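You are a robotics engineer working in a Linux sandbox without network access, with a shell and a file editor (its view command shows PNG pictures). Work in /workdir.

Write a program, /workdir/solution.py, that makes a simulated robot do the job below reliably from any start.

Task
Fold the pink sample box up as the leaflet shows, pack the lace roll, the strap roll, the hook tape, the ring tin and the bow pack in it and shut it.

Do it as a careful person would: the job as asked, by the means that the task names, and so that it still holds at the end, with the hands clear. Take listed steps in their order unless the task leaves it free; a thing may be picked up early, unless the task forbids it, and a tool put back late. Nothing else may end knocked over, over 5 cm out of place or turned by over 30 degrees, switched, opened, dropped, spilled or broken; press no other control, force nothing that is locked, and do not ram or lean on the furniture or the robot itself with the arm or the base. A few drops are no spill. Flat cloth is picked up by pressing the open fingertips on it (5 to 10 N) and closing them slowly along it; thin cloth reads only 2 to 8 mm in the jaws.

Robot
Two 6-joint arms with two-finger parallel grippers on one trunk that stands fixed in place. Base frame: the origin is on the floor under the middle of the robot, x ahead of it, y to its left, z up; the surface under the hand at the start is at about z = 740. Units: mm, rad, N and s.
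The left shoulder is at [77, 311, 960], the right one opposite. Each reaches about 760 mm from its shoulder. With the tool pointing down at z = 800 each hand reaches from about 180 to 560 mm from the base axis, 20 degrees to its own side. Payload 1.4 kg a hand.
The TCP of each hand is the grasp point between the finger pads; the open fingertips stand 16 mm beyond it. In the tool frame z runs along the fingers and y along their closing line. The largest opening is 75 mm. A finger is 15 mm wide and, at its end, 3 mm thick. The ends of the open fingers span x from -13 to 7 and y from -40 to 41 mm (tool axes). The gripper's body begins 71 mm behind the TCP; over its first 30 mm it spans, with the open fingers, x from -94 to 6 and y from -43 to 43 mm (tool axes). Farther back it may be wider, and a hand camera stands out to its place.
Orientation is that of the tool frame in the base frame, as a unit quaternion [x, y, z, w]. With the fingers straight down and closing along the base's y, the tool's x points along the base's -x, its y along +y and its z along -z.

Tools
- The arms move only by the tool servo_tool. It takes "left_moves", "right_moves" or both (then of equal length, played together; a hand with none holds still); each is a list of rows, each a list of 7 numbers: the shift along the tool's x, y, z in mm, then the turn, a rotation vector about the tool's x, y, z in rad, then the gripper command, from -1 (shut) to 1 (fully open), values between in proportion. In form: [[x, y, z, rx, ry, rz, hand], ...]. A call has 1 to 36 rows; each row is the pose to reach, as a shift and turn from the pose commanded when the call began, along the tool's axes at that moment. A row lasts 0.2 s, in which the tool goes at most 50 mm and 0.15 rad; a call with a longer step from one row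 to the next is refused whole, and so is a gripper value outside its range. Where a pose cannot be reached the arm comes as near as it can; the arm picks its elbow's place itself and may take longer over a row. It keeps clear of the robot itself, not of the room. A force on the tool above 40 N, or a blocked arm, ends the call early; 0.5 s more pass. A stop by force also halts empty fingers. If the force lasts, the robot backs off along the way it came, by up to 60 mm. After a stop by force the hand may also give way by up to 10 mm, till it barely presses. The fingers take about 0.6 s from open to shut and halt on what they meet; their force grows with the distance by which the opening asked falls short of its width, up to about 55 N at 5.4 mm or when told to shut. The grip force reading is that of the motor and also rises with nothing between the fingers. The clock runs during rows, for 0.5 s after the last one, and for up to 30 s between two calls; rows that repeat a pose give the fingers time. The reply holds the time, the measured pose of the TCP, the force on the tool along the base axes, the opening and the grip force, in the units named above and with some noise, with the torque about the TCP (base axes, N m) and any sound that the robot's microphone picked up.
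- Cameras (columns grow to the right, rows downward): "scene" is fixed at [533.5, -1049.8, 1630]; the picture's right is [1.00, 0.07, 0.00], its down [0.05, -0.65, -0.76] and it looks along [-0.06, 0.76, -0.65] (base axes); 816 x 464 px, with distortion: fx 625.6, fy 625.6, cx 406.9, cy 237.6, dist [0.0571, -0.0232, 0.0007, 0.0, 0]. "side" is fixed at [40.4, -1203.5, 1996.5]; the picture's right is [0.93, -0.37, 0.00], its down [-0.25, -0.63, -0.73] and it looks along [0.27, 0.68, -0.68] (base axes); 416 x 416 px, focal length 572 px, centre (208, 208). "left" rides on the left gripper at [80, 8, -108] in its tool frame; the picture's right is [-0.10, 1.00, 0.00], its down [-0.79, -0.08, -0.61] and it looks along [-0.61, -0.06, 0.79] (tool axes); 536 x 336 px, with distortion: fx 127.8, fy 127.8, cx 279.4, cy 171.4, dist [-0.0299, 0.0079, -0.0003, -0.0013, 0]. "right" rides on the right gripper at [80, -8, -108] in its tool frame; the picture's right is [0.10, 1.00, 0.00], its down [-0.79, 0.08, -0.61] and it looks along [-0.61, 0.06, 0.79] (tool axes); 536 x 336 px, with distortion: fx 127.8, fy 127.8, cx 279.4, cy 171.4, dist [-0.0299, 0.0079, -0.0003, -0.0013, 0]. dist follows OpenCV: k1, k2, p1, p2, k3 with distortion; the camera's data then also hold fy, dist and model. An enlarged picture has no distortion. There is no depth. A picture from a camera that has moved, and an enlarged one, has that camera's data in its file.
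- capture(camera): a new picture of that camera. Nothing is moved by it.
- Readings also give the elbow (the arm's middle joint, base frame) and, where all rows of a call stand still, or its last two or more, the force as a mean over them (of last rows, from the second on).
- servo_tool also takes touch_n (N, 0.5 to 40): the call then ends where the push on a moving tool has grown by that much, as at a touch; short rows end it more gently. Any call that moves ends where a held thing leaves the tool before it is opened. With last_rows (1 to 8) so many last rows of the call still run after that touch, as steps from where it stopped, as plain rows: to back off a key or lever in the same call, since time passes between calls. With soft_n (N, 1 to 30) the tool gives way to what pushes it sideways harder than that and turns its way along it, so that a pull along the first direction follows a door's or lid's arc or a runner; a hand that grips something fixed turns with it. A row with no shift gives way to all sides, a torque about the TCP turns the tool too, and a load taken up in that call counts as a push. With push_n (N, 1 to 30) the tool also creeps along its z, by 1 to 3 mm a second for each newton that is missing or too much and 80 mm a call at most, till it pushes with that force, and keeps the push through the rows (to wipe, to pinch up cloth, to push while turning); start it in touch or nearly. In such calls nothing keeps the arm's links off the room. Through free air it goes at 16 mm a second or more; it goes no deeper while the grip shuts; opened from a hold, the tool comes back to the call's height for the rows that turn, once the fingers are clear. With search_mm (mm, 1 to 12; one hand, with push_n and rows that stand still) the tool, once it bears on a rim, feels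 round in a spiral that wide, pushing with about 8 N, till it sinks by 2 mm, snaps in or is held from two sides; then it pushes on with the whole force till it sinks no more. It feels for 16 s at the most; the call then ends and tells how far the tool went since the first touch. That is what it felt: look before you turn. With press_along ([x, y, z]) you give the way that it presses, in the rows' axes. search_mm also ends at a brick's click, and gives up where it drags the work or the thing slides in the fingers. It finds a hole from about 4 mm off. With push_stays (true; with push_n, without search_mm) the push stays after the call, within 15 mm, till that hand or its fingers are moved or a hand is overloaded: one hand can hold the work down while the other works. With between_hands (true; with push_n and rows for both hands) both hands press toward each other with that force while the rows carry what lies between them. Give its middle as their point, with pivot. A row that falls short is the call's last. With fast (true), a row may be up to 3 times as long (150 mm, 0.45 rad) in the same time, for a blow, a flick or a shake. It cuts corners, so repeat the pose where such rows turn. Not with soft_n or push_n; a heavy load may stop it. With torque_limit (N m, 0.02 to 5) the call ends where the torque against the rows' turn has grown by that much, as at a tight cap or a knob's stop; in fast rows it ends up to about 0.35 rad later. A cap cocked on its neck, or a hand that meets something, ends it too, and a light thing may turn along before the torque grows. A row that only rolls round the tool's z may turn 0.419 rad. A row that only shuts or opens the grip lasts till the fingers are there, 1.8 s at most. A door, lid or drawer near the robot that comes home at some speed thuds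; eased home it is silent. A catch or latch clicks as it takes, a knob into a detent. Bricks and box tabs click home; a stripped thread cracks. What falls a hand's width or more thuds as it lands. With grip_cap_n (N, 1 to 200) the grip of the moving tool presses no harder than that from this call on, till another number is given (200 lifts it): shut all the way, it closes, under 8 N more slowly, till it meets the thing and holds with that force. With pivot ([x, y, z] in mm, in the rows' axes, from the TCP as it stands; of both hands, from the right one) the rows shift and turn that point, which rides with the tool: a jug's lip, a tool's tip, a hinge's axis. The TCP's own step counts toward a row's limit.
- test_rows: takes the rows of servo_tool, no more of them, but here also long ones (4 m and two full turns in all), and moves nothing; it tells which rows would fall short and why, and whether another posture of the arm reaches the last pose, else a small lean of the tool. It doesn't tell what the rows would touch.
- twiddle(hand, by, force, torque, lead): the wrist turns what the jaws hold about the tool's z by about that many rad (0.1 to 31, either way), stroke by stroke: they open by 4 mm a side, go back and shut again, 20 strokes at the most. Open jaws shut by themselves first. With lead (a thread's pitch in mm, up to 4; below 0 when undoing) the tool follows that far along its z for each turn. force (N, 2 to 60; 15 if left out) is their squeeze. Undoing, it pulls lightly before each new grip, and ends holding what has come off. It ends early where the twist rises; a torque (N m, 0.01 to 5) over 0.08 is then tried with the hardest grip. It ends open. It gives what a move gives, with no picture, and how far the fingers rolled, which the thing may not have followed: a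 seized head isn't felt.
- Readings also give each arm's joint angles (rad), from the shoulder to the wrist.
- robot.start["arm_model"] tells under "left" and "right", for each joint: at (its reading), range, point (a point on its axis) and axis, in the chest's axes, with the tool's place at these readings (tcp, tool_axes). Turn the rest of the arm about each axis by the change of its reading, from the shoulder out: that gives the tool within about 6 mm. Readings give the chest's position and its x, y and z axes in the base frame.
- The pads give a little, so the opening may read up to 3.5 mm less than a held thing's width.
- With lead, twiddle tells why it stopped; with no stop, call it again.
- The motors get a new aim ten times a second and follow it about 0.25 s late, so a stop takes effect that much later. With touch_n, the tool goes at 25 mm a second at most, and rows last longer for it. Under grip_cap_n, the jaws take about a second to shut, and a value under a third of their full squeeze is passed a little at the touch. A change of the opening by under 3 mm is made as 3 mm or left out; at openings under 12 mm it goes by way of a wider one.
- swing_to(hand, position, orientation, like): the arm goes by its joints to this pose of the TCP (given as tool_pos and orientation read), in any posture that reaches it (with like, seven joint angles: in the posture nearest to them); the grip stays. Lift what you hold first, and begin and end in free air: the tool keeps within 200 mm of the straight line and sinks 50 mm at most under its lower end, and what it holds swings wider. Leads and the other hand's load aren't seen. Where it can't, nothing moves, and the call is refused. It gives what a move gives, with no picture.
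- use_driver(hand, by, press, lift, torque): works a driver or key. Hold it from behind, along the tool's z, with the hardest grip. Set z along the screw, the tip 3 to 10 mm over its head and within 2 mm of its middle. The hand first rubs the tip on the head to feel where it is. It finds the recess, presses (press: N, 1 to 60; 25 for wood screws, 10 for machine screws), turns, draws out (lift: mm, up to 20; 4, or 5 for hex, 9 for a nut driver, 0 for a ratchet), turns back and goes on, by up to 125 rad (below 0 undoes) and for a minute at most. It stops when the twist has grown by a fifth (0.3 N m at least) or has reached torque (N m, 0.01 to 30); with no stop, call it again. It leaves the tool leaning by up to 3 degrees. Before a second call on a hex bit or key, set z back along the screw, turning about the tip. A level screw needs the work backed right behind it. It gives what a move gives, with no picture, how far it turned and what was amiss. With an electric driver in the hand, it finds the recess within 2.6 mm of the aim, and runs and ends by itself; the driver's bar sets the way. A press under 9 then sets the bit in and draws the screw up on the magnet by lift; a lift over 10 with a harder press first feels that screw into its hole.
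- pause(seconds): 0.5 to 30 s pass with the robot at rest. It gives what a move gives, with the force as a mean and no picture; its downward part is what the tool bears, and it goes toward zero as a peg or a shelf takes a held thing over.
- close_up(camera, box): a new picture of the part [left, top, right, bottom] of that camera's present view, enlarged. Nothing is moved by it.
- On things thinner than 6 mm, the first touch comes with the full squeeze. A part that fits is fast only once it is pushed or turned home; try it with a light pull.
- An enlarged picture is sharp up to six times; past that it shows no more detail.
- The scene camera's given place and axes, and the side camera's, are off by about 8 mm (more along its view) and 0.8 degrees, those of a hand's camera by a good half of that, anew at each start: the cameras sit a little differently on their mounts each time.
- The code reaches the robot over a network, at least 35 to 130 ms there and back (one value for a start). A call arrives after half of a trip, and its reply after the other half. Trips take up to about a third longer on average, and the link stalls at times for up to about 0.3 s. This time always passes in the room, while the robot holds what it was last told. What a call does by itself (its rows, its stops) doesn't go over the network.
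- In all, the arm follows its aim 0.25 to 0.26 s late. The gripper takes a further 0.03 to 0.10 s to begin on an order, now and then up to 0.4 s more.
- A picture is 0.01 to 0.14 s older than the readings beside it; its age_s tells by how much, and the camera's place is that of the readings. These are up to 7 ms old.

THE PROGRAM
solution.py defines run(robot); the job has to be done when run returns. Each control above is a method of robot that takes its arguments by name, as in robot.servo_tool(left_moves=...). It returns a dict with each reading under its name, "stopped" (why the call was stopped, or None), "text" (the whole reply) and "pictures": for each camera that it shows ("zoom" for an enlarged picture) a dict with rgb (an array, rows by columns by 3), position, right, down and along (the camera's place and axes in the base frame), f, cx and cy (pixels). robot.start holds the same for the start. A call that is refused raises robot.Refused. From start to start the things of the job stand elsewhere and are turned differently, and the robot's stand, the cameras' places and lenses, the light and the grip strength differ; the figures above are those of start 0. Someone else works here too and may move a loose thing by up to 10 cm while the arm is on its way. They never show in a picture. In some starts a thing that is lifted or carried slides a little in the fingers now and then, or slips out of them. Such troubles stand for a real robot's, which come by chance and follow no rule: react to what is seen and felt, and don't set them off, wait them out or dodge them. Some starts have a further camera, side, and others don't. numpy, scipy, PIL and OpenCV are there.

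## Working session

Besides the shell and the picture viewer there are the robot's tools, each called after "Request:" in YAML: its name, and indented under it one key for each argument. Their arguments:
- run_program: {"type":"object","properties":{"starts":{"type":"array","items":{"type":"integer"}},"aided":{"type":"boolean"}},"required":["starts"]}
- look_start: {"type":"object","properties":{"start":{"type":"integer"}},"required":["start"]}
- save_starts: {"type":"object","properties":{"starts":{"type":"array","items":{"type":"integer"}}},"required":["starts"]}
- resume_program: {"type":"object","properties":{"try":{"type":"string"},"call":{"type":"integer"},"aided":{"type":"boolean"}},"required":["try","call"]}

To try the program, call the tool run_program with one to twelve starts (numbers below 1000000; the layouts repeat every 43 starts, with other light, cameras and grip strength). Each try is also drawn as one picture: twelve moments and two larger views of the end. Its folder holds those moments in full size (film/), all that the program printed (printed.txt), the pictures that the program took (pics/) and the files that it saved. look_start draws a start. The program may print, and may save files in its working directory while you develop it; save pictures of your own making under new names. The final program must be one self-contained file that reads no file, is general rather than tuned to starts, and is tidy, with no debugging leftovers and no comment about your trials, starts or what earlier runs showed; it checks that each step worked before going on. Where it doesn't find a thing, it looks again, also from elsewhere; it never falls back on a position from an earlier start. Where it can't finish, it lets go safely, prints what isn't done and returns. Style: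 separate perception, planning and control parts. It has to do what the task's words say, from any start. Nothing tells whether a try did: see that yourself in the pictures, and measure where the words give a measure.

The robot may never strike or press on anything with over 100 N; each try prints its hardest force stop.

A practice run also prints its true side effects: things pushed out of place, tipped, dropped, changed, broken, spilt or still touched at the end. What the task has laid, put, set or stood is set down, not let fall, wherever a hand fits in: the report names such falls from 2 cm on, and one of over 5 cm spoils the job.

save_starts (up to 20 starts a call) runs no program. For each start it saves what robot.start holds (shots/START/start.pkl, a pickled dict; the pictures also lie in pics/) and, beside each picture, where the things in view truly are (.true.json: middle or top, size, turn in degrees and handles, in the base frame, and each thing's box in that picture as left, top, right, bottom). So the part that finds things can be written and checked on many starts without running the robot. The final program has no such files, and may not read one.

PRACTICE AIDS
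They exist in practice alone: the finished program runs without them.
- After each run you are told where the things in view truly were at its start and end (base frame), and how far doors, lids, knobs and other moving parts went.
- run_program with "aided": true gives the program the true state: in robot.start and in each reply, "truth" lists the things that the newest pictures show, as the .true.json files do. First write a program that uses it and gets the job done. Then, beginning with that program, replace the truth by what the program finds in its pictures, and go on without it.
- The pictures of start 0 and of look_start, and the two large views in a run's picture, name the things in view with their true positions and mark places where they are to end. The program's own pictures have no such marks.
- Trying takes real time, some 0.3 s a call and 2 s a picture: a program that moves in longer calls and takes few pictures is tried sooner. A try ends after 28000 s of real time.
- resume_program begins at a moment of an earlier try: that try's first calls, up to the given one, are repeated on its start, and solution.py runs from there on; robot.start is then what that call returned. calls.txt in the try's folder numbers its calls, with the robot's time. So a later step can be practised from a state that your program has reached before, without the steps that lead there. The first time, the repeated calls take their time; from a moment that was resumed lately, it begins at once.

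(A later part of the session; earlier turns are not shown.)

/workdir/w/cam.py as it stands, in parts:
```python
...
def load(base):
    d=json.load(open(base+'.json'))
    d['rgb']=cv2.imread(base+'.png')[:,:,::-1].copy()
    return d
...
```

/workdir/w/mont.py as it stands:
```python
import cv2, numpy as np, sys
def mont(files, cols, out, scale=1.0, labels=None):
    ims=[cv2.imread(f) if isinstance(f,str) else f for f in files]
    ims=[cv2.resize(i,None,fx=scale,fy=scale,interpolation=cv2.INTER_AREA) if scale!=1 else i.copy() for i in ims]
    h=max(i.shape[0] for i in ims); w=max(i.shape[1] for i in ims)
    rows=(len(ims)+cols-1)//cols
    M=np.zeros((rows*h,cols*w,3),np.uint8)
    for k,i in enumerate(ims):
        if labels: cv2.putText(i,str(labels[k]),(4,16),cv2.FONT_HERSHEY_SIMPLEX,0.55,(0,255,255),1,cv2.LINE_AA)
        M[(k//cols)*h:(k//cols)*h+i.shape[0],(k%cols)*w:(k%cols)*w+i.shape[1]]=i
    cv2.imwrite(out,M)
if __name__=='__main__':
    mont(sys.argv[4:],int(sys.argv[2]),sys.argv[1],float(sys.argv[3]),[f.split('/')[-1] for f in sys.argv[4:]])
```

View /workdir/w/leaf.png

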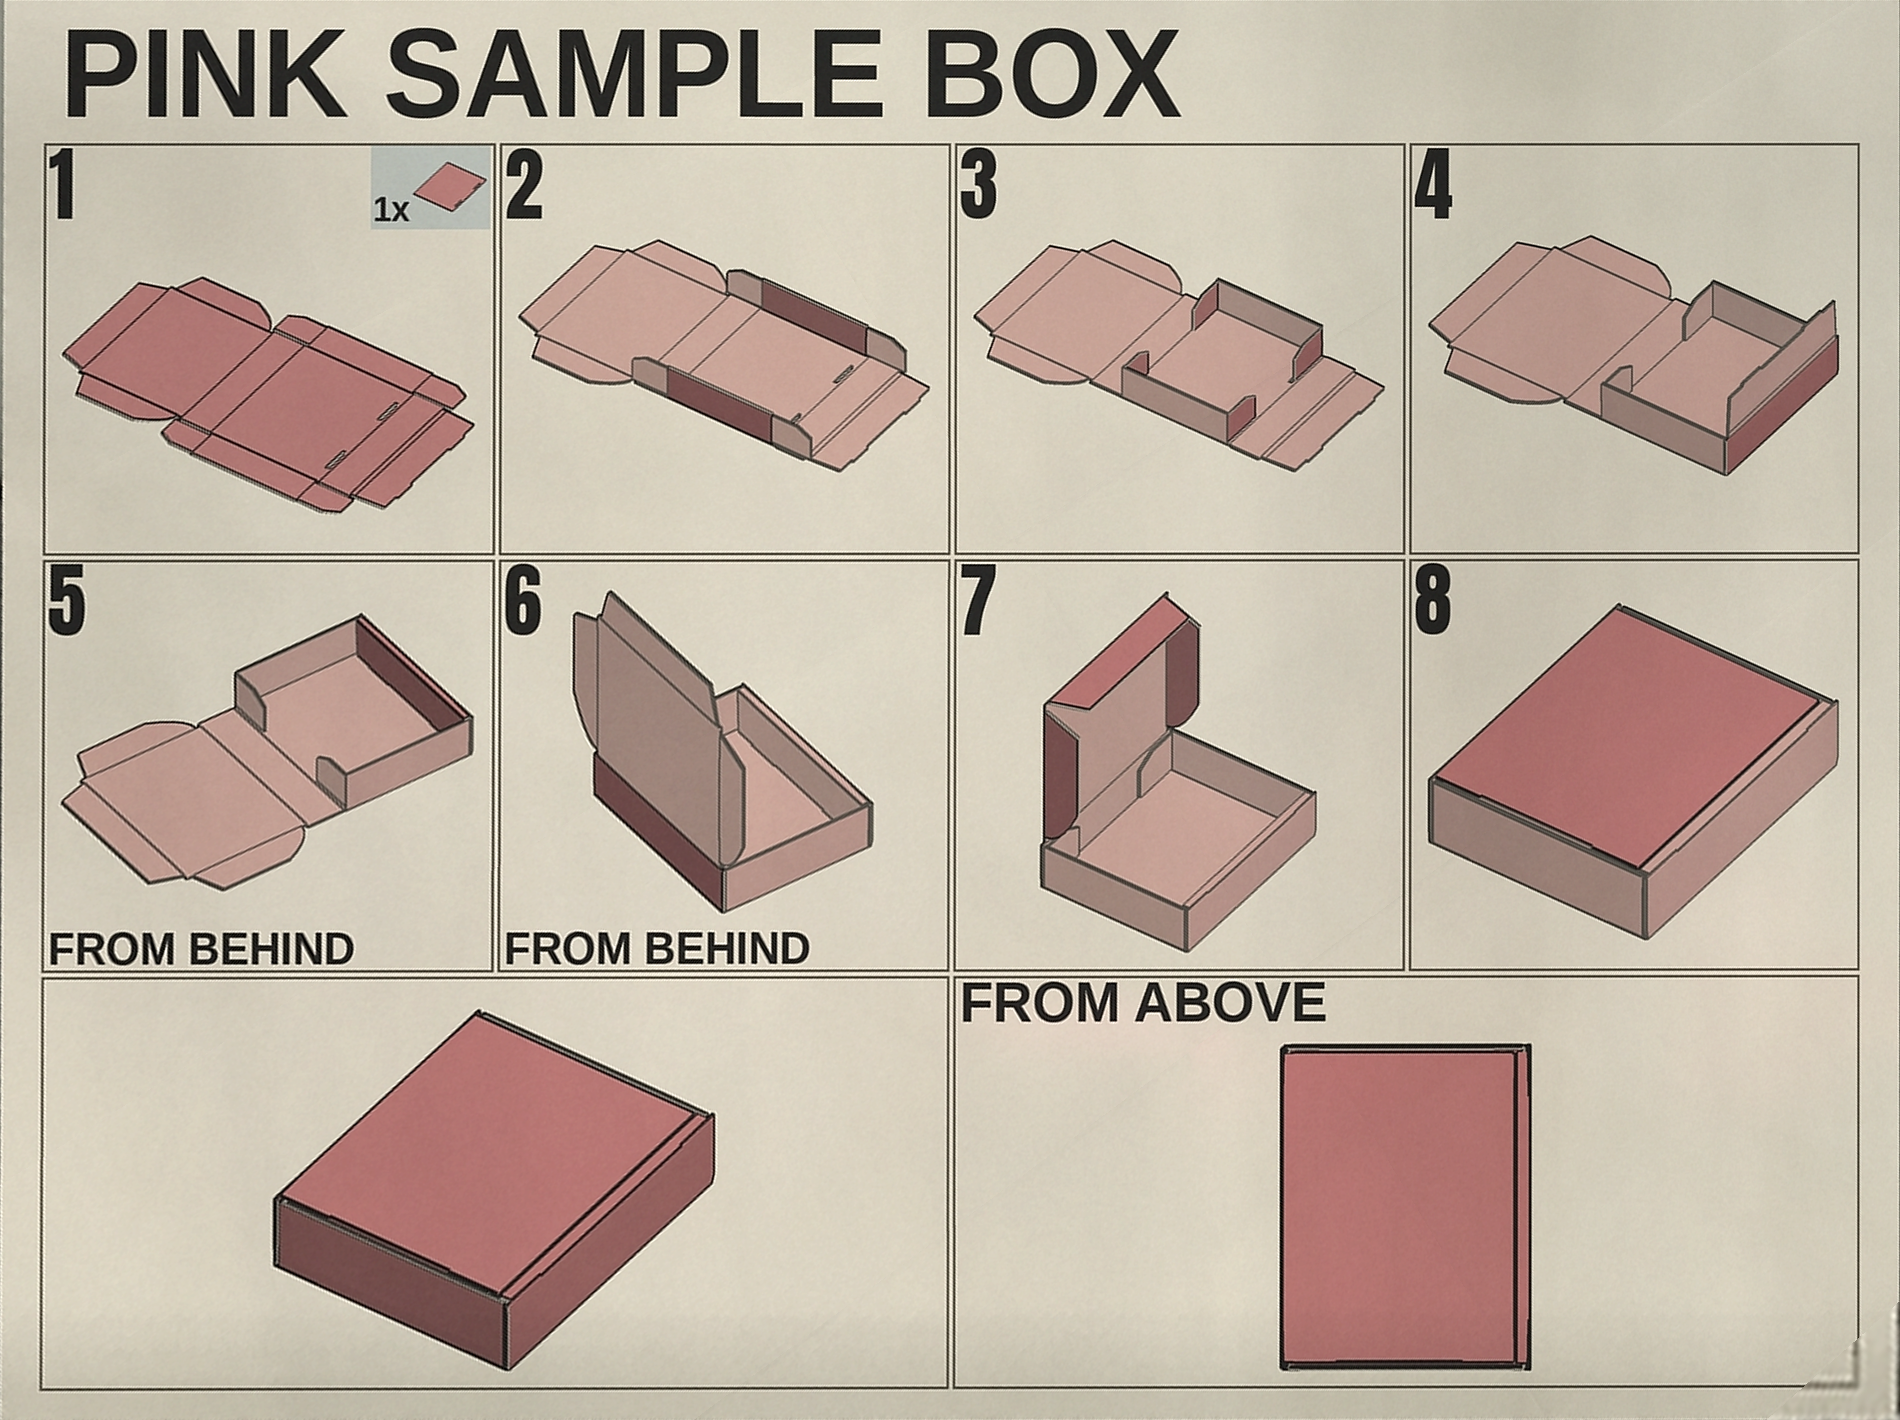

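View /workdir/w/blank.png

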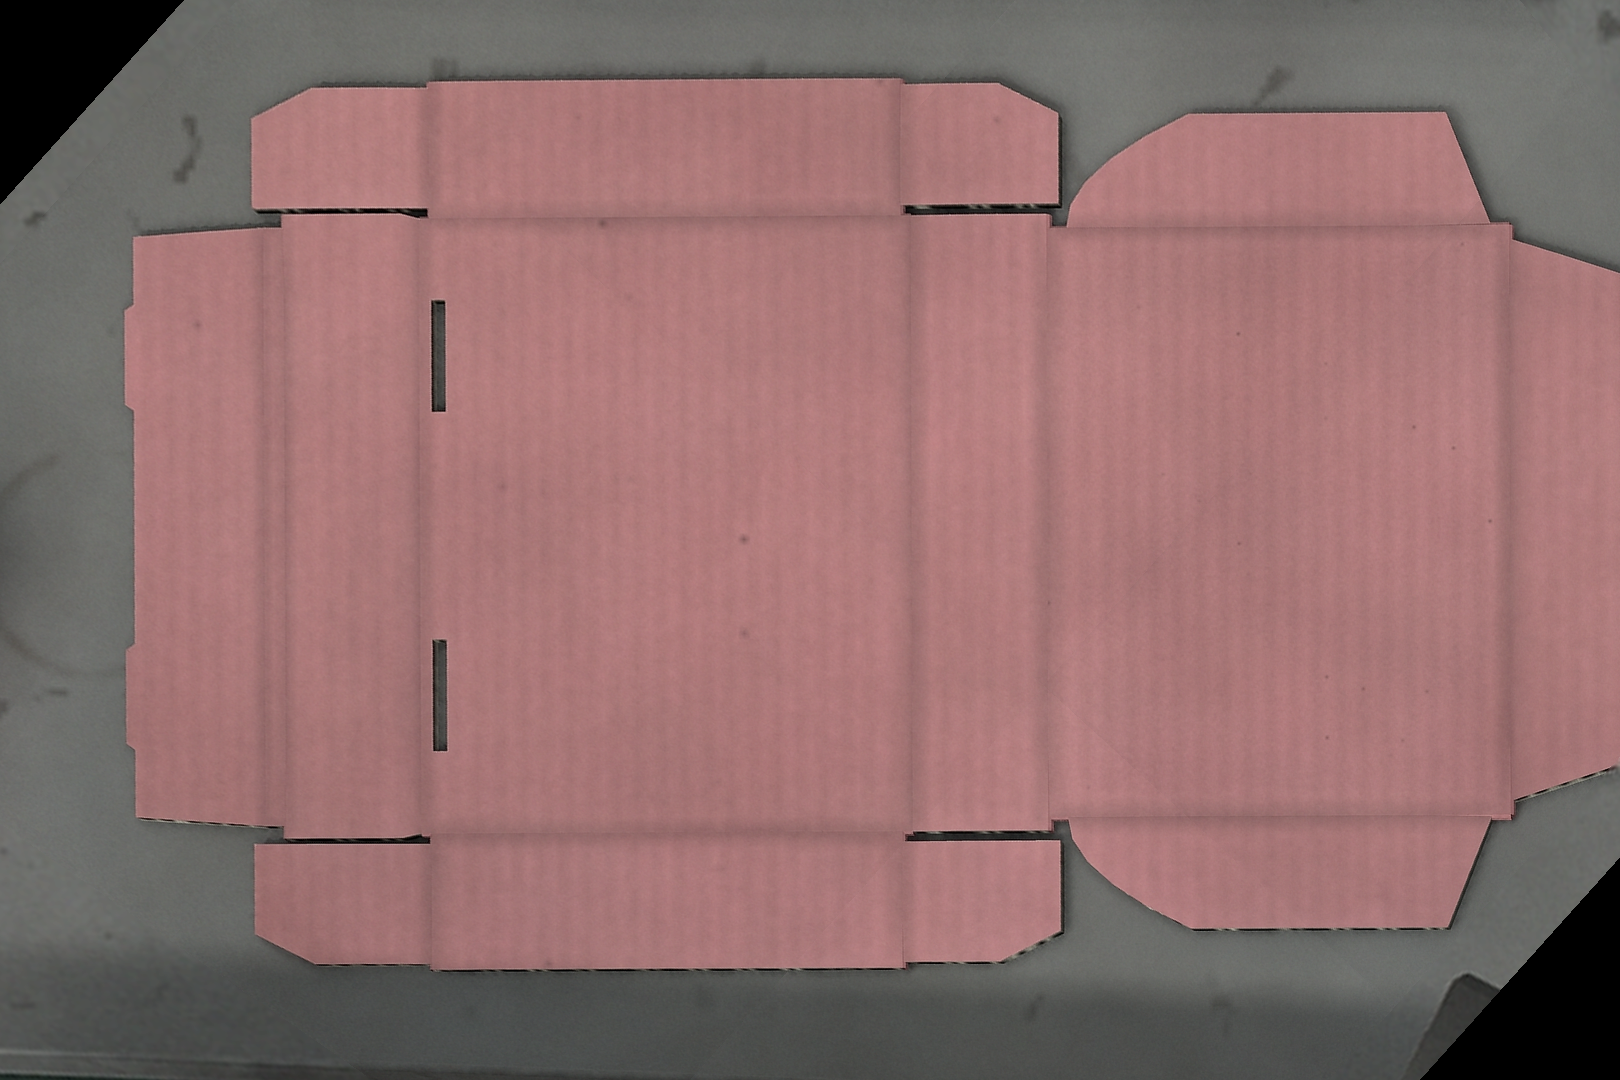

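```bash
cd /workdir; python3 - <<'E'
import json,pickle,numpy as np,collections
D=collections.defaultdict(list)
for i in range(20):
  T={}
  for c in ['scene','left','right','side']:
    for t in json.load(open('shots/%d/pics/000_%s.true.json'%(i,c)))['things']: T[t['name']]=t
  b=T['pink sample box']; a=np.radians(b['yaw']); R=np.array([[np.cos(a),-np.sin(a),0],[np.sin(a),np.cos(a),0],[0,0,1]])
  for n,t in T.items():
    if 'pivot' in t:
      f=lambda p:(np.array(p)-b['centre'])@R
      D[n].append(np.r_[f(t['centre']),f(t['pivot']),np.array(t['axis'])@R,f(t['handles'][0]) if 'handles' in t else [0,0,0],t['shut_open']])
np.set_printoptions(precision=1,suppress=True,linewidth=200)
for n,v in sorted(D.items()): print('%-22s'%n[16:],len(v),np.mean(v,0))
s=pickle.load(open('shots/1/start.pkl','rb')); print(s['arm_model'])
E
cat > solution.py <<'E'
import numpy as np, time
def run(robot):
    t=time.time()
    r=robot.servo_tool(right_moves=[[0,0,10*k,0,0,0,1] for k in range(1,6)])
    print(time.time()-t, r['text'], list(r), {k:v['rgb'].shape for k,v in r['pictures'].items()}, type(r['pictures']))
    t=time.time()
    r=robot.servo_tool(right_moves=[[0,0,0,0,0,0,-1]]*3)
    print(time.time()-t, r['text'])
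    t=time.time()
    r=robot.pause(seconds=0.5)
    print(time.time()-t, r['text'])
    t=time.time()
    r=robot.capture(camera='right')
    print(time.time()-t, r['text'], list(r))
    t=time.time()
    r=robot.close_up(camera='right',box=[0,0,536,336])
    print(time.time()-t, r['text'],{k:(v['rgb'].shape,v['f']) for k,v in r['pictures'].items()})
    t=time.time()
    r=robot.close_up(camera='right',box=[200,100,360,260])
    print(time.time()-t, r['text'],{k:(v['rgb'].shape,v['f']) for k,v in r['pictures'].items()})
    r=robot.close_up(camera='right',box=[235,140,324,196])
    print(time.time()-t, r['text'],{k:(v['rgb'].shape,v['f']) for k,v in r['pictures'].items()})
    r=robot.test_rows(right_moves=[[0,0,10,0,0,0,-1],[-300,0,10,0,0,0,-1]])
    print(r['text'])
    print([a for a in dir(robot) if not a.startswith('_')])
E
```

```text
back wall              14 [ -0.1 104.2   0.    0.1  81.6   0.    1.    0.    0.    0.    0.    0.   90.    0. ]
front wall             15 [   0.1 -104.4    0.    -0.   -81.6    0.    -1.    -0.     0.     0.     0.     0.    90.     0. ]
inner wall             15 [  -0.  -155.6    0.    -0.1 -133.3    0.    -1.    -0.     0.    -0.1 -169.8    0.    90.     0. ]
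left back ear          3 [-124.3  103.5    0.  -125.1   78.4    0.     1.     0.     0.  -115.2  122.3    0.    90.     0. ]
left front ear         6 [-124.1 -106.9    0.  -124.7  -78.5    0.    -1.    -0.     0.  -114.6 -129.2    0.    90.     0. ]
left lid wing          7 [-114.3  206.3    0.   -97.2  203.2    0.    -0.     1.     0.  -126.3  216.4    0.    90.     0. ]
left side              3 [-124.2    0.2    0.  -101.5    0.4    0.    -0.     1.     0.     0.     0.     0.    90.     0. ]
lid                    13 [ -0.2 203.5   0.   -0.3 126.7   0.    1.    0.    0.    0.    0.    0.   90.    0. ]
lid flap               14 [ -0.2 297.9   0.   -0.2 279.6   0.    1.    0.    0.   -0.2 308.6   0.   90.    0. ]
right back ear         15 [123.8 103.7   0.  124.6  78.1   0.    1.    0.    0.  119.9 122.6   0.   90.    0. ]
right front ear        16 [ 124.1 -106.7    0.   124.7  -78.1    0.    -1.    -0.     0.   119.6 -128.9    0.    90.     0. ]
right lid wing         15 [114.2 206.3   0.   96.8 203.2   0.    0.   -1.    0.  125.9 216.4   0.   90.    0. ]
right side             16 [124.   -0.2   0.  101.4  -0.    0.    0.   -1.    0.    0.    0.    0.   90.    0. ]
wall top               16 [   0.  -130.1    0.    -0.  -126.8    0.    -1.    -0.     0.     0.     0.     0.    90.     0. ]
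{'left': {'at': [0.22078, 0.16301, 0.0, 1.47602, 1.50011, 1.57202, 0.22148], 'range': [[-2.58309, 3.01942], [-1.53589, 2.05949], [0.0, 0.0], [0.03491, 3.05433], [-1.53589, 1.53589], [0.03491, 3.10669], [-2.05949, 2.05949]], 'point': [[60.0, 300.0, -40.9], [79.5, 295.6, 0.0], [79.5, 295.6, 0.0], [121.3, 286.2, 260.5], [363.8, 231.8, 303.7], [402.5, 223.1, 229.8], [364.1, 231.8, 194.4]], 'axis': [[0.0, 0.0, -1.0], [0.219, 0.9757, 0.0], [0.0, 0.0, 0.0], [0.219, 0.9757, 0.0], [0.219, 0.9757, 0.0], [0.9757, -0.219, 0.0024], [-0.0026, -0.0006, 1.0]], 'slides': [False, False, False, False, False, False, False], 'tcp': [320.4, 231.8, 63.3], 'tool_axes': [[-1.0, -0.0007, -0.0026], [-0.0007, 1.0, 0.0006], [0.0026, 0.0006, -1.0]]}, 'right': {'at': [-0.43563, 0.10978, 0.0, 1.82108, 1.20463, 1.58022, -0.43197], 'range': [[-2.58309, 3.01942], [-1.53589, 2.05949], [0.0, 0.0], [0.03491, 3.05433], [-1.53589, 1.53589], [0.03491, 3.10669], [-2.05949, 2.05949]], 'point': [[60.0, -300.0, -40.9], [78.1, -308.4, 0.0], [78.1, -308.4, 0.0], [104.4, -320.6, 262.4], [331.4, -426.3, 232.2], [367.6, -443.2, 158.5], [331.9, -426.9, 122.9]], 'axis': [[0.0, 0.0, 1.0], [0.4219, 0.9066, 0.0], [0.0, 0.0, 0.0], [0.4219, 0.9066, 0.0], [0.4219, 0.9066, 0.0], [-0.9066, 0.4219, -0.0062], [0.0017, -0.0111, -0.9999]], 'slides': [False, False, False, False, False, False, False], 'tcp': [288.1, -428.2, -8.1], 'tool_axes': [[-1.0, 0.0036, -0.0017], [0.0036, 0.9999, -0.0111], [0.0017, -0.0111, -0.9999]]}}
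```

Request:
run_program:
  starts: [0]
  aided: true

```text
start 0: the program ran to its end; ended at 4 s after 8 calls; force stops 0; side effects: none; picture: runs/005_start0/film.png
truly, at the start (base frame, mm): pink sample box middle [466.0, 69.0, 741.0], turned -167.0 degrees; lace roll middle [466.0, 343.0, 752.0], turned 137.0 degrees; pink sample box inside top [467.0, 67.0, 743.0], turned -167.0 degrees; strap roll middle [613.0, 293.0, 749.0], turned 169.0 degrees; hook tape middle [696.0, -281.0, 754.0], turned 41.0 degrees; ring tin middle [546.0, -323.0, 750.0], turned -33.0 degrees; bow pack middle [530.0, -407.0, 751.0], turned -65.0 degrees; pink sample box right lid wing middle [400.0, -158.0, 741.0], turned to 0.0 degrees (shut 90.0, open 0.0); pink sample box right back ear middle [368.0, -60.0, 741.0], turned to 0.0 degrees (shut 90.0, open 0.0); pink sample box lid middle [511.0, -130.0, 741.0], turned to 0.0 degrees (shut 90.0, open 0.0); pink sample box lid flap middle [532.0, -222.0, 741.0], turned to 0.0 degrees (shut 90.0, open 0.0); pink sample box back wall middle [489.0, -33.0, 741.0], turned to -0.0 degrees (shut 90.0, open 0.0); pink sample box right side middle [345.0, 41.0, 741.0], turned to 0.0 degrees (shut 90.0, open 0.0); pink sample box inner wall middle [432.0, 220.0, 741.0], turned to 0.0 degrees (shut 90.0, open 0.0); pink sample box left lid wing middle [623.0, -107.0, 741.0], turned to 0.0 degrees (shut 90.0, open 0.0); pink sample box wall top middle [438.0, 196.0, 741.0], turned to -0.0 degrees (shut 90.0, open 0.0)
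truly, at the end (base frame, mm): pink sample box middle [466.0, 69.0, 741.0], turned -167.0 degrees; lace roll middle [466.0, 343.0, 752.0], turned 137.0 degrees; pink sample box inside top [467.0, 67.0, 743.0], turned -167.0 degrees; strap roll middle [613.0, 293.0, 749.0], turned 169.0 degrees; hook tape middle [696.0, -281.0, 754.0], turned 41.0 degrees; ring tin middle [546.0, -323.0, 750.0], turned -33.0 degrees; bow pack middle [530.0, -407.0, 751.0], turned -65.0 degrees; pink sample box right lid wing middle [400.0, -158.0, 741.0], turned to 0.0 degrees (shut 90.0, open 0.0); pink sample box right back ear middle [368.0, -60.0, 741.0], turned to 0.0 degrees (shut 90.0, open 0.0); pink sample box lid middle [511.0, -130.0, 741.0], turned to 0.0 degrees (shut 90.0, open 0.0); pink sample box lid flap middle [532.0, -222.0, 741.0], turned to 0.0 degrees (shut 90.0, open 0.0); pink sample box back wall middle [489.0, -33.0, 741.0], turned to -0.0 degrees (shut 90.0, open 0.0); pink sample box right side middle [345.0, 41.0, 741.0], turned to 0.0 degrees (shut 90.0, open 0.0); pink sample box left lid wing middle [623.0, -107.0, 741.0], turned to 0.0 degrees (shut 90.0, open 0.0); pink sample box inner wall middle [432.0, 220.0, 741.0], turned to 0.0 degrees (shut 90.0, open 0.0); pink sample box left back ear middle [610.0, -5.0, 741.0], turned to 0.0 degrees (shut 90.0, open 0.0)
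truly, parts that move: pink sample box right lid wing turns from 90 (shut) to 0 (open) degrees: 0 at the start, 0 to 0 on the way, 0 at the end; pink sample box right back ear turns from 90 (shut) to 0 (open) degrees: 0 at the start, 0 to 0 on the way, 0 at the end; pink sample box lid turns from 90 (shut) to 0 (open) degrees: 0 at the start, 0 to 0 on the way, 0 at the end; pink sample box lid flap turns from 90 (shut) to 0 (open) degrees: 0 at the start, 0 to 0 on the way, 0 at the end; pink sample box back wall turns from 90 (shut) to 0 (open) degrees: -0 at the start, -0 to -0 on the way, -0 at the end; pink sample box right side turns from 90 (shut) to 0 (open) degrees: 0 at the start, 0 to 0 on the way, 0 at the end; pink sample box inner wall turns from 90 (shut) to 0 (open) degrees: 0 at the start, 0 to 0 on the way, 0 at the end; pink sample box left lid wing turns from 90 (shut) to 0 (open) degrees: 0 at the start, 0 to 0 on the way, 0 at the end
_elbow', 'right_tool_pos', 'right_orientation', 'right_ft_force', 'right_ft_torque', 'right_width', 'right_finger_force', 'right_joint angles', 'right_elbow', "right joints allow a turn about the tool's z of", 'chest position', 'chest axes', 'truth', 'pictures'] {} <class 'dict'>
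0.8269867897033691 time_s: 3.1
left_tool_pos: [335.8, 513.7, 951.6]
left_orientation: [0.0, 1.0, 0.007, 0.001]
left_ft_force: [-0.4, 0.4, 0.0]
left_mean force: [-0.07, -0.39, -0.06]
left_ft_torque: [-0.03, -0.02, 0.03]
left_width: 75.0
left_finger_force: 0.0
left_joint angles: [-0.585, 0.431, 0.0, 1.412, 1.288, 1.581, -0.585]
left_elbow: [169.0, 371.9, 1200.1]
right_tool_pos: [335.3, -201.8, 902.6]
right_orientation: [0.0, 1.0, 0.0, -0.007]
right_ft_force: [-0.2, -0.1, -0.7]
right_mean force: [-0.07, -0.31, 0.11]
right_ft_torque: [0.0, -0.01, -0.01]
right_width: 0.0
right_finger_force: 39.9
right_joint angles: [0.297, 0.288, 0.0, 1.808, 1.059, 1.566, 0.297]
right_elbow: [151.0, -271.9, 1212.8]
right joints allow a turn about the tool's z of: [1.745, -2.443]
chest position: [0.0, 0.2, 959.9]
chest axes: [[1.0, 0.0, 0.0], [0.0, 1.0, 0.0], [0.0, 0.0, 1.0]]
0.5457077026367188 time_s: 4.1
left_tool_pos: [335.8, 513.7, 951.6]
left_orientation: [0.0, 1.0, 0.007, 0.001]
left_ft_force: [-0.1, -1.0, 0.4]
left_mean force: [-0.11, -0.17, 0.05]
left_ft_torque: [-0.02, -0.01, 0.03]
left_width: 75.0
left_finger_force: 0.0
left_joint angles: [-0.585, 0.431, 0.0, 1.412, 1.288, 1.581, -0.585]
left_elbow: [169.0, 371.9, 1200.1]
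right_tool_pos: [335.4, -201.8, 902.6]
right_orientation: [0.0, 1.0, 0.0, -0.007]
right_ft_force: [0.0, 0.2, 0.1]
right_mean force: [-0.06, -0.1, -0.12]
right_ft_torque: [0.0, -0.03, 0.01]
right_width: 0.0
right_finger_force: 39.6
right_joint angles: [0.297, 0.288, 0.0, 1.808, 1.059, 1.566, 0.297]
right_elbow: [151.0, -271.9, 1212.8]
chest position: [0.0, 0.2, 959.9]
chest axes: [[1.0, 0.0, 0.0], [0.0, 1.0, 0.0], [0.0, 0.0, 1.0]]
0.462266206741333 taken ['stopped', 'text', 'taken', 'truth', 'pictures']
0.3132796287536621 0.96 times; it has an f, cx and cy of its own {'zoom': ((332, 536, 3), 122.8)}
0.3275589942932129 2.03 times; it has an f, cx and cy of its own {'zoom': ((332, 536, 3), 259.5)}
0.6223158836364746 5.89 times; it has an f, cx and cy of its own {'zoom': ((332, 536, 3), 752.9)}
right hand would fall short: row 2 (row 2: joint 4 at its end (1 is at the shoulder); short by 131.0 mm and 0.0 rad; no clear posture reaches the last pose from here)
['Refused', 'start']
```

```bash
cd /workdir; head -22 runs/005_start0/printed.txt | cut -c1-200; ls runs/005_start0/pics; python3 w/mont.py w/m.png 2 1.5 runs/005_start0/pics/00[1-9]*.png
```

```text
0.9182865619659424 time_s: 1.6
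left_tool_pos: [335.8, 513.7, 951.6]
left_orientation: [0.0, 1.0, 0.007, 0.001]
left_ft_force: [0.3, -0.2, 0.5]
left_ft_torque: [0.0, -0.04, 0.0]
left_width: 75.0
left_finger_force: 0.0
left_joint angles: [-0.585, 0.431, 0.0, 1.412, 1.288, 1.581, -0.585]
left_elbow: [169.0, 371.9, 1200.1]
right_tool_pos: [336.2, -201.5, 903.5]
right_orientation: [0.0, 1.0, 0.001, -0.006]
right_ft_force: [0.6, 0.3, 1.2]
right_ft_torque: [0.04, 0.02, 0.0]
right_width: 75.0
right_finger_force: 0.0
right_joint angles: [0.297, 0.288, 0.0, 1.803, 1.061, 1.566, 0.297]
right_elbow: [151.0, -271.9, 1212.8]
right joints allow a turn about the tool's z of: [1.745, -2.443]
chest position: [0.0, 0.2, 959.9]
chest axes: [[1.0, 0.0, 0.0], [0.0, 1.0, 0.0], [0.0, 0.0, 1.0]] ['stopped', 'text', 'time_s', 'left_tool_pos', 'left_orientation', 'left_ft_force', 'left_ft_torque', 'left_width', 'left_finger_force',
0.8269867897033691 time_s: 3.1
left_tool_pos: [335.8, 513.7, 951.6]
000_left.json
000_left.png
000_right.json
000_right.png
000_scene.json
000_scene.png
000_side.json
000_side.png
004_right.json
004_right.png
005_zoom.json
005_zoom.png
006_zoom.json
006_zoom.png
007_zoom.json
007_zoom.png
```

View /workdir/w/m.png

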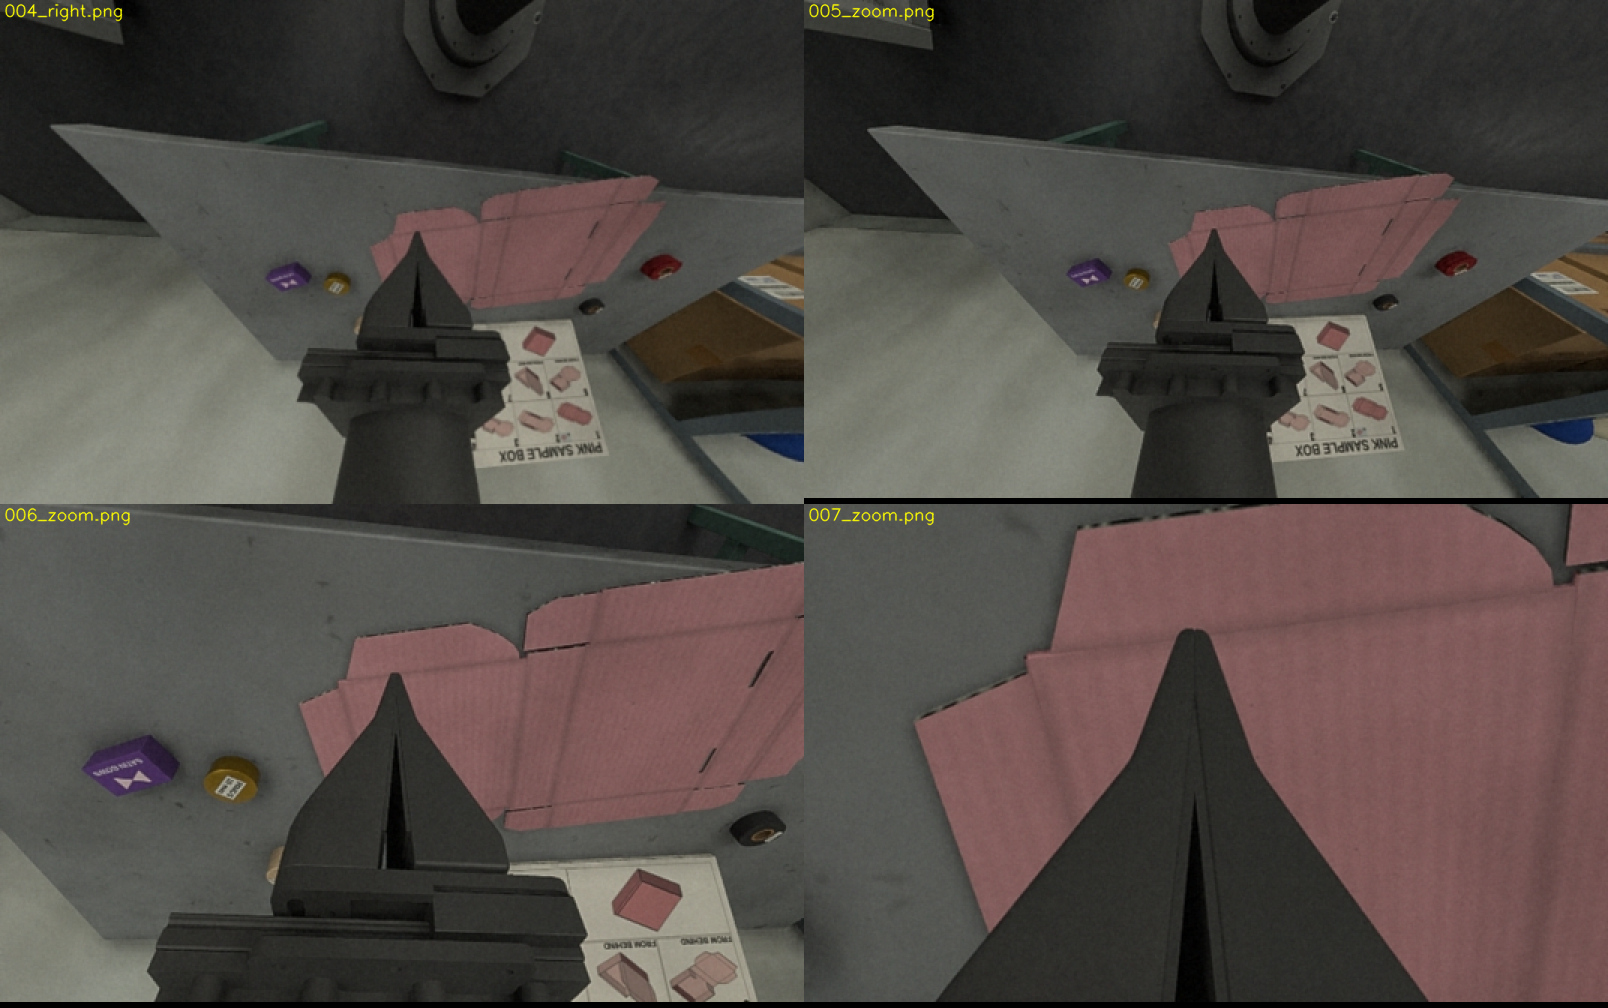

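```bash
cd /workdir; cat > w/base.py <<'E'
import numpy as np, cv2, time, pickle
from scipy.spatial.transform import Rotation as Rot
np.set_printoptions(precision=2,suppress=True,linewidth=200)
def unit(v):
    v=np.asarray(v,float); return v/np.linalg.norm(v)
def rotv(v): return cv2.Rodrigues(np.asarray(v,float))[0]
def logr(R): return Rot.from_matrix(R).as_rotvec()
def pose(R,p):
    T=np.eye(4); T[:3,:3]=R; T[:3,3]=p; return T
def inv(T): return pose(T[:3,:3].T,-T[:3,:3].T@T[:3,3])
def app(T,P): return np.asarray(P,float)@T[:3,:3].T+T[:3,3]
def about(axis,point,a):
    R=rotv(np.asarray(axis,float)*a); p=np.asarray(point,float); return pose(R,p-R@p)
def frame(z,x=None,y=None):
    z=unit(z)
    if x is not None:
        x=unit(np.asarray(x,float)-z*np.dot(x,z)); y=np.cross(z,x)
    else:
        y=unit(np.asarray(y,float)-z*np.dot(y,z)); x=np.cross(y,z)
    return np.stack([x,y,z],1)
J=[0,1,3,4,5,6]
class Kin:
    def __init__(s,start,side):
        m=start['arm_model'][side]
        s.at=np.array(m['at'])[J]; s.range=np.array(m['range'])[J]
        s.pt=np.array(m['point'])[J]+start['chest position']
        s.ax=np.array([unit(m['axis'][j]) for j in J])
        R=Rot.from_matrix(np.array(m['tool_axes']).T).as_matrix()
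        s.T0=pose(R,np.array(m['tcp'])+start['chest position'])
    def chain(s,q):
        T=np.eye(4); pts=[]; axs=[]
        for j in range(6):
            pts.append(app(T,s.pt[j])); axs.append(T[:3,:3]@s.ax[j])
            T=T@about(s.ax[j],s.pt[j],q[j]-s.at[j])
        return T@s.T0,np.array(pts),np.array(axs)
    def fk(s,q): return s.chain(q)[0]
    def jac(s,q):
        T,p,a=s.chain(q)
        return T,np.r_[np.cross(a,T[:3,3]-p).T,a.T]
    def ik(s,G,q=None,margin=0.0):
        q=s.at.copy() if q is None else np.array(q,float)
        for i in range(60):
            T,Jm=s.jac(q)
            e=np.r_[G[:3,3]-T[:3,3],200*logr(G[:3,:3]@T[:3,:3].T)]
            if np.linalg.norm(e)<0.05: break
            Jm[3:]*=200
            d=np.linalg.solve(Jm.T@Jm+np.eye(6)*100,Jm.T@e)
            d*=min(1,0.4/np.abs(d).max())
            q=np.clip(q+d,s.range[:,0]+margin,s.range[:,1]-margin)
        return q,np.linalg.norm(e)
class Arm:
    def __init__(s,side,start):
        s.side=side; s.kin=Kin(start,side); s.read(start); s.cmd=s.T.copy(); s.grip=s.width/37.5-1
    def read(s,r):
        k=s.side+'_'
        if k+'tool_pos' not in r: return
        s.T=pose(Rot.from_quat(r[k+'orientation']).as_matrix(),r[k+'tool_pos'])
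        s.q=np.array(r[k+'joint angles'])[J]; s.F=np.array(r.get(k+'mean force',r[k+'ft_force'])); s.M=np.array(r[k+'ft_torque']); s.width=r[k+'width']; s.ff=r[k+'finger_force']
def between(A,B,t):
    return pose(A[:3,:3]@rotv(t*logr(A[:3,:3].T@B[:3,:3])),A[:3,3]+t*(B[:3,3]-A[:3,3]))
class Rig:
    def __init__(s,robot):
        s.robot=robot; s.L=Arm('left',robot.start); s.R=Arm('right',robot.start); s.truth={}; s.note(robot.start); s.n=0
    def note(s,r):
        s.last=r
        for a in (s.L,s.R): a.read(r)
        for t in r.get('truth',[]): s.truth[t['name'].replace('pink sample box ','')]=t
        return r
    def call(s,name,**k):
        s.n+=1
        return s.note(getattr(s.robot,name)(**k))
    def move(s,paths,step=30,turn=0.12,hold=0,grip=None,**k):
        """paths: {arm:[poses]} equal length lists"""
        arms=list(paths); n=len(paths[arms[0]]); seq={a:[] for a in arms}; prev={a:a.cmd for a in arms}
        for i in range(n):
            m=max(max(np.linalg.norm(paths[a][i][:3,3]-prev[a][:3,3])/step,np.linalg.norm(logr(prev[a][:3,:3].T@paths[a][i][:3,:3]))/turn) for a in arms)
            m=max(1,int(np.ceil(m)))
            for a in arms:
                seq[a]+=[between(prev[a],paths[a][i],(j+1)/m) for j in range(m)]; prev[a]=paths[a][i]
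        for a in arms:
            seq[a]+=[prev[a]]*hold
            if grip is not None: a.grip=grip[a] if isinstance(grip,dict) else grip
        N=len(seq[arms[0]])
        for i in range(0,N,36):
            kw={}
            for a in arms:
                rows=[]
                for T in seq[a][i:i+36]:
                    D=inv(a.cmd)@T; rows.append([float(v) for v in np.r_[D[:3,3],logr(D[:3,:3]),a.grip]])
                kw[a.side+'_moves']=rows
            r=s.call('servo_tool',**kw,**k)
            for a in arms: a.cmd=seq[a][i:i+36][-1]
            if r['stopped']:
                print('STOP',s.n,r['stopped'])
                for a in arms: a.cmd=a.T.copy()
                return r
        extra=[l for l in r['text'].split('\n') if not l.startswith(('left_','right_','time_s','chest','left joints','right joints'))]
        if extra: print('NOTE',s.n,extra)
        return r
    def zoom(s,cam,box):
        return s.call('close_up',camera=cam,box=[int(v) for v in box])['pictures']['zoom']
    def boxpose(s):
        b=s.truth['pink sample box']; return pose(rotv([0,0,np.radians(b['yaw'])]),b['centre'])
    def angles(s): return {k:t['now'] for k,t in s.truth.items() if 'now' in t and abs(t['now'])>0.5}
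def proj(c,P):
    P=np.asarray(P,float); sh=P.shape[:-1]; P=P.reshape(-1,3)-np.array(c['position'])
    z=P@np.array(c['along']); x=P@np.array(c['right'])/z; y=P@np.array(c['down'])/z
    if c.get('dist') is not None:
        k1,k2,p1,p2,k3=c['dist']; r2=x*x+y*y; g=1+k1*r2+k2*r2**2+k3*r2**3
        x,y=x*g+2*p1*x*y+p2*(r2+2*x*x), y*g+p1*(r2+2*y*y)+2*p2*x*y
    return np.stack([c['f']*x+c['cx'],c.get('fy',c['f'])*y+c['cy']],-1).reshape(sh+(2,))
def look(g,P,half,cam='scene'):
    c=g.robot.start['pictures'].get(cam) or g.cams[cam]
    u,v=proj(c,P); h=half*c['f']/np.linalg.norm(np.array(P)-c['position'])
    H,W=c['rgb'].shape[:2]
    return g.zoom(cam,[max(0,u-h),max(0,v-h),min(W,u+h),min(H,v+h)])
E
cat > w/e1.py <<'E'
def run(robot):
    g=Rig(robot); R=g.R; L=g.L
    c=robot.start['pictures']['scene']
    p=np.array([380,-330,860.])
    v=unit(p-c['position']); rt=unit(np.cross(v,[0,0,1])); z=np.cross(v,rt)
    print(v,z)
    for name,Rm,gr in [('a',frame(z,y=v),-1),('b',frame(z,y=rt*-1),-1),('b',frame(z,y=rt*-1),1),('c',frame(z,y=rt),1)]:
        G=pose(Rm,p)
        q,e=R.kin.ik(G,R.q); print(name,q,e)
        if e>1: continue
        g.move({R:[G]},grip=gr,hold=2); print(R.T[:3,3],R.q,np.degrees(logr(R.T[:3,:3]@Rm.T)),R.F)
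        look(g,p-z*110,170); look(g,p-z*30,70)
E
cat w/base.py w/e1.py > solution.py
```

```text
(no output)
```

Request:
run_program:
  starts: [0]
  aided: true

```text
start 0: the program ran to its end; ended at 8 s after 9 calls; force stops 0; side effects: none; picture: runs/006_start0/film.png
truly, at the start (base frame, mm): pink sample box middle [466.0, 69.0, 741.0], turned -167.0 degrees; lace roll middle [466.0, 343.0, 752.0], turned 137.0 degrees; pink sample box inside top [467.0, 67.0, 743.0], turned -167.0 degrees; strap roll middle [613.0, 293.0, 749.0], turned 169.0 degrees; hook tape middle [696.0, -281.0, 754.0], turned 41.0 degrees; ring tin middle [546.0, -323.0, 750.0], turned -33.0 degrees; bow pack middle [530.0, -407.0, 751.0], turned -65.0 degrees; pink sample box right lid wing middle [400.0, -158.0, 741.0], turned to 0.0 degrees (shut 90.0, open 0.0); pink sample box right back ear middle [368.0, -60.0, 741.0], turned to 0.0 degrees (shut 90.0, open 0.0); pink sample box lid middle [511.0, -130.0, 741.0], turned to 0.0 degrees (shut 90.0, open 0.0); pink sample box lid flap middle [532.0, -222.0, 741.0], turned to 0.0 degrees (shut 90.0, open 0.0); pink sample box back wall middle [489.0, -33.0, 741.0], turned to -0.0 degrees (shut 90.0, open 0.0); pink sample box right side middle [345.0, 41.0, 741.0], turned to 0.0 degrees (shut 90.0, open 0.0); pink sample box inner wall middle [432.0, 220.0, 741.0], turned to 0.0 degrees (shut 90.0, open 0.0); pink sample box left lid wing middle [623.0, -107.0, 741.0], turned to 0.0 degrees (shut 90.0, open 0.0); pink sample box wall top middle [438.0, 196.0, 741.0], turned to -0.0 degrees (shut 90.0, open 0.0)
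truly, at the end (base frame, mm): pink sample box middle [466.0, 69.0, 741.0], turned -167.0 degrees; lace roll middle [466.0, 343.0, 752.0], turned 137.0 degrees; pink sample box inside top [467.0, 67.0, 743.0], turned -167.0 degrees; strap roll middle [613.0, 293.0, 749.0], turned 169.0 degrees; hook tape middle [696.0, -281.0, 754.0], turned 41.0 degrees; ring tin middle [546.0, -323.0, 750.0], turned -33.0 degrees; bow pack middle [530.0, -407.0, 751.0], turned -65.0 degrees; pink sample box right lid wing middle [400.0, -158.0, 741.0], turned to 0.0 degrees (shut 90.0, open 0.0); pink sample box lid flap middle [532.0, -222.0, 741.0], turned to 0.0 degrees (shut 90.0, open 0.0); pink sample box lid middle [511.0, -130.0, 741.0], turned to 0.0 degrees (shut 90.0, open 0.0); pink sample box right back ear middle [368.0, -60.0, 741.0], turned to 0.0 degrees (shut 90.0, open 0.0); pink sample box back wall middle [489.0, -33.0, 741.0], turned to -0.0 degrees (shut 90.0, open 0.0); pink sample box left lid wing middle [623.0, -107.0, 741.0], turned to 0.0 degrees (shut 90.0, open 0.0); pink sample box inner wall middle [432.0, 220.0, 741.0], turned to 0.0 degrees (shut 90.0, open 0.0); pink sample box right side middle [345.0, 41.0, 741.0], turned to 0.0 degrees (shut 90.0, open 0.0); pink sample box wall top middle [438.0, 196.0, 741.0], turned to -0.0 degrees (shut 90.0, open 0.0)
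truly, parts that move: pink sample box right lid wing turns from 90 (shut) to 0 (open) degrees: 0 at the start, 0 to 0 on the way, 0 at the end; pink sample box right back ear turns from 90 (shut) to 0 (open) degrees: 0 at the start, 0 to 0 on the way, 0 at the end; pink sample box lid turns from 90 (shut) to 0 (open) degrees: 0 at the start, 0 to 0 on the way, 0 at the end; pink sample box lid flap turns from 90 (shut) to 0 (open) degrees: 0 at the start, 0 to 0 on the way, 0 at the end; pink sample box back wall turns from 90 (shut) to 0 (open) degrees: -0 at the start, -0 to -0 on the way, -0 at the end; pink sample box right side turns from 90 (shut) to 0 (open) degrees: 0 at the start, 0 to 0 on the way, 0 at the end; pink sample box inner wall turns from 90 (shut) to 0 (open) degrees: 0 at the start, 0 to 0 on the way, 0 at the end; pink sample box left lid wing turns from 90 (shut) to 0 (open) degrees: 0 at the start, 0 to 0 on the way, 0 at the end
[-0.14  0.68 -0.72] [ 0.15 -0.71 -0.69]
a [0.28 0.51 1.9  0.8  2.38 0.1 ] 0.0020133321051170627
[ 379.3 -328.4  863. ] [0.28 0.5  1.9  0.82 2.37 0.11] [ 0.14 -0.13 -0.12] [-0.09  0.21  1.63]
b [ 0.39  0.49  2.09  0.74  2.36 -1.32] 0.008954815198339794
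[ 379.2 -330.3  858.2] [ 0.39  0.5   2.09  0.74  2.36 -1.32] [-0.05  0.26 -0.06] [ 2.36  1.09 -1.45]
b [ 0.39  0.49  2.09  0.74  2.36 -1.32] 0.011700584847297996
[ 379.3 -329.6  859.2] [ 0.39  0.5   2.09  0.74  2.36 -1.31] [-0.19  0.18 -0.21] [-0.32 -1.05  0.19]
c [ 0.27 -0.09  2.58  0.71  2.38 -2.06] 526.9935321981002
```

```bash
cd /workdir; python3 - <<'E'
import sys,glob; sys.path.insert(0,'w')
from mont import *
fs=sorted(glob.glob('runs/006_start0/pics/*zoom.png'))
mont([np.clip(cv2.imread(f)*1.8,0,255).astype(np.uint8) for f in fs],2,'w/m.png',1,fs)
E
```

```text
(no output)
```

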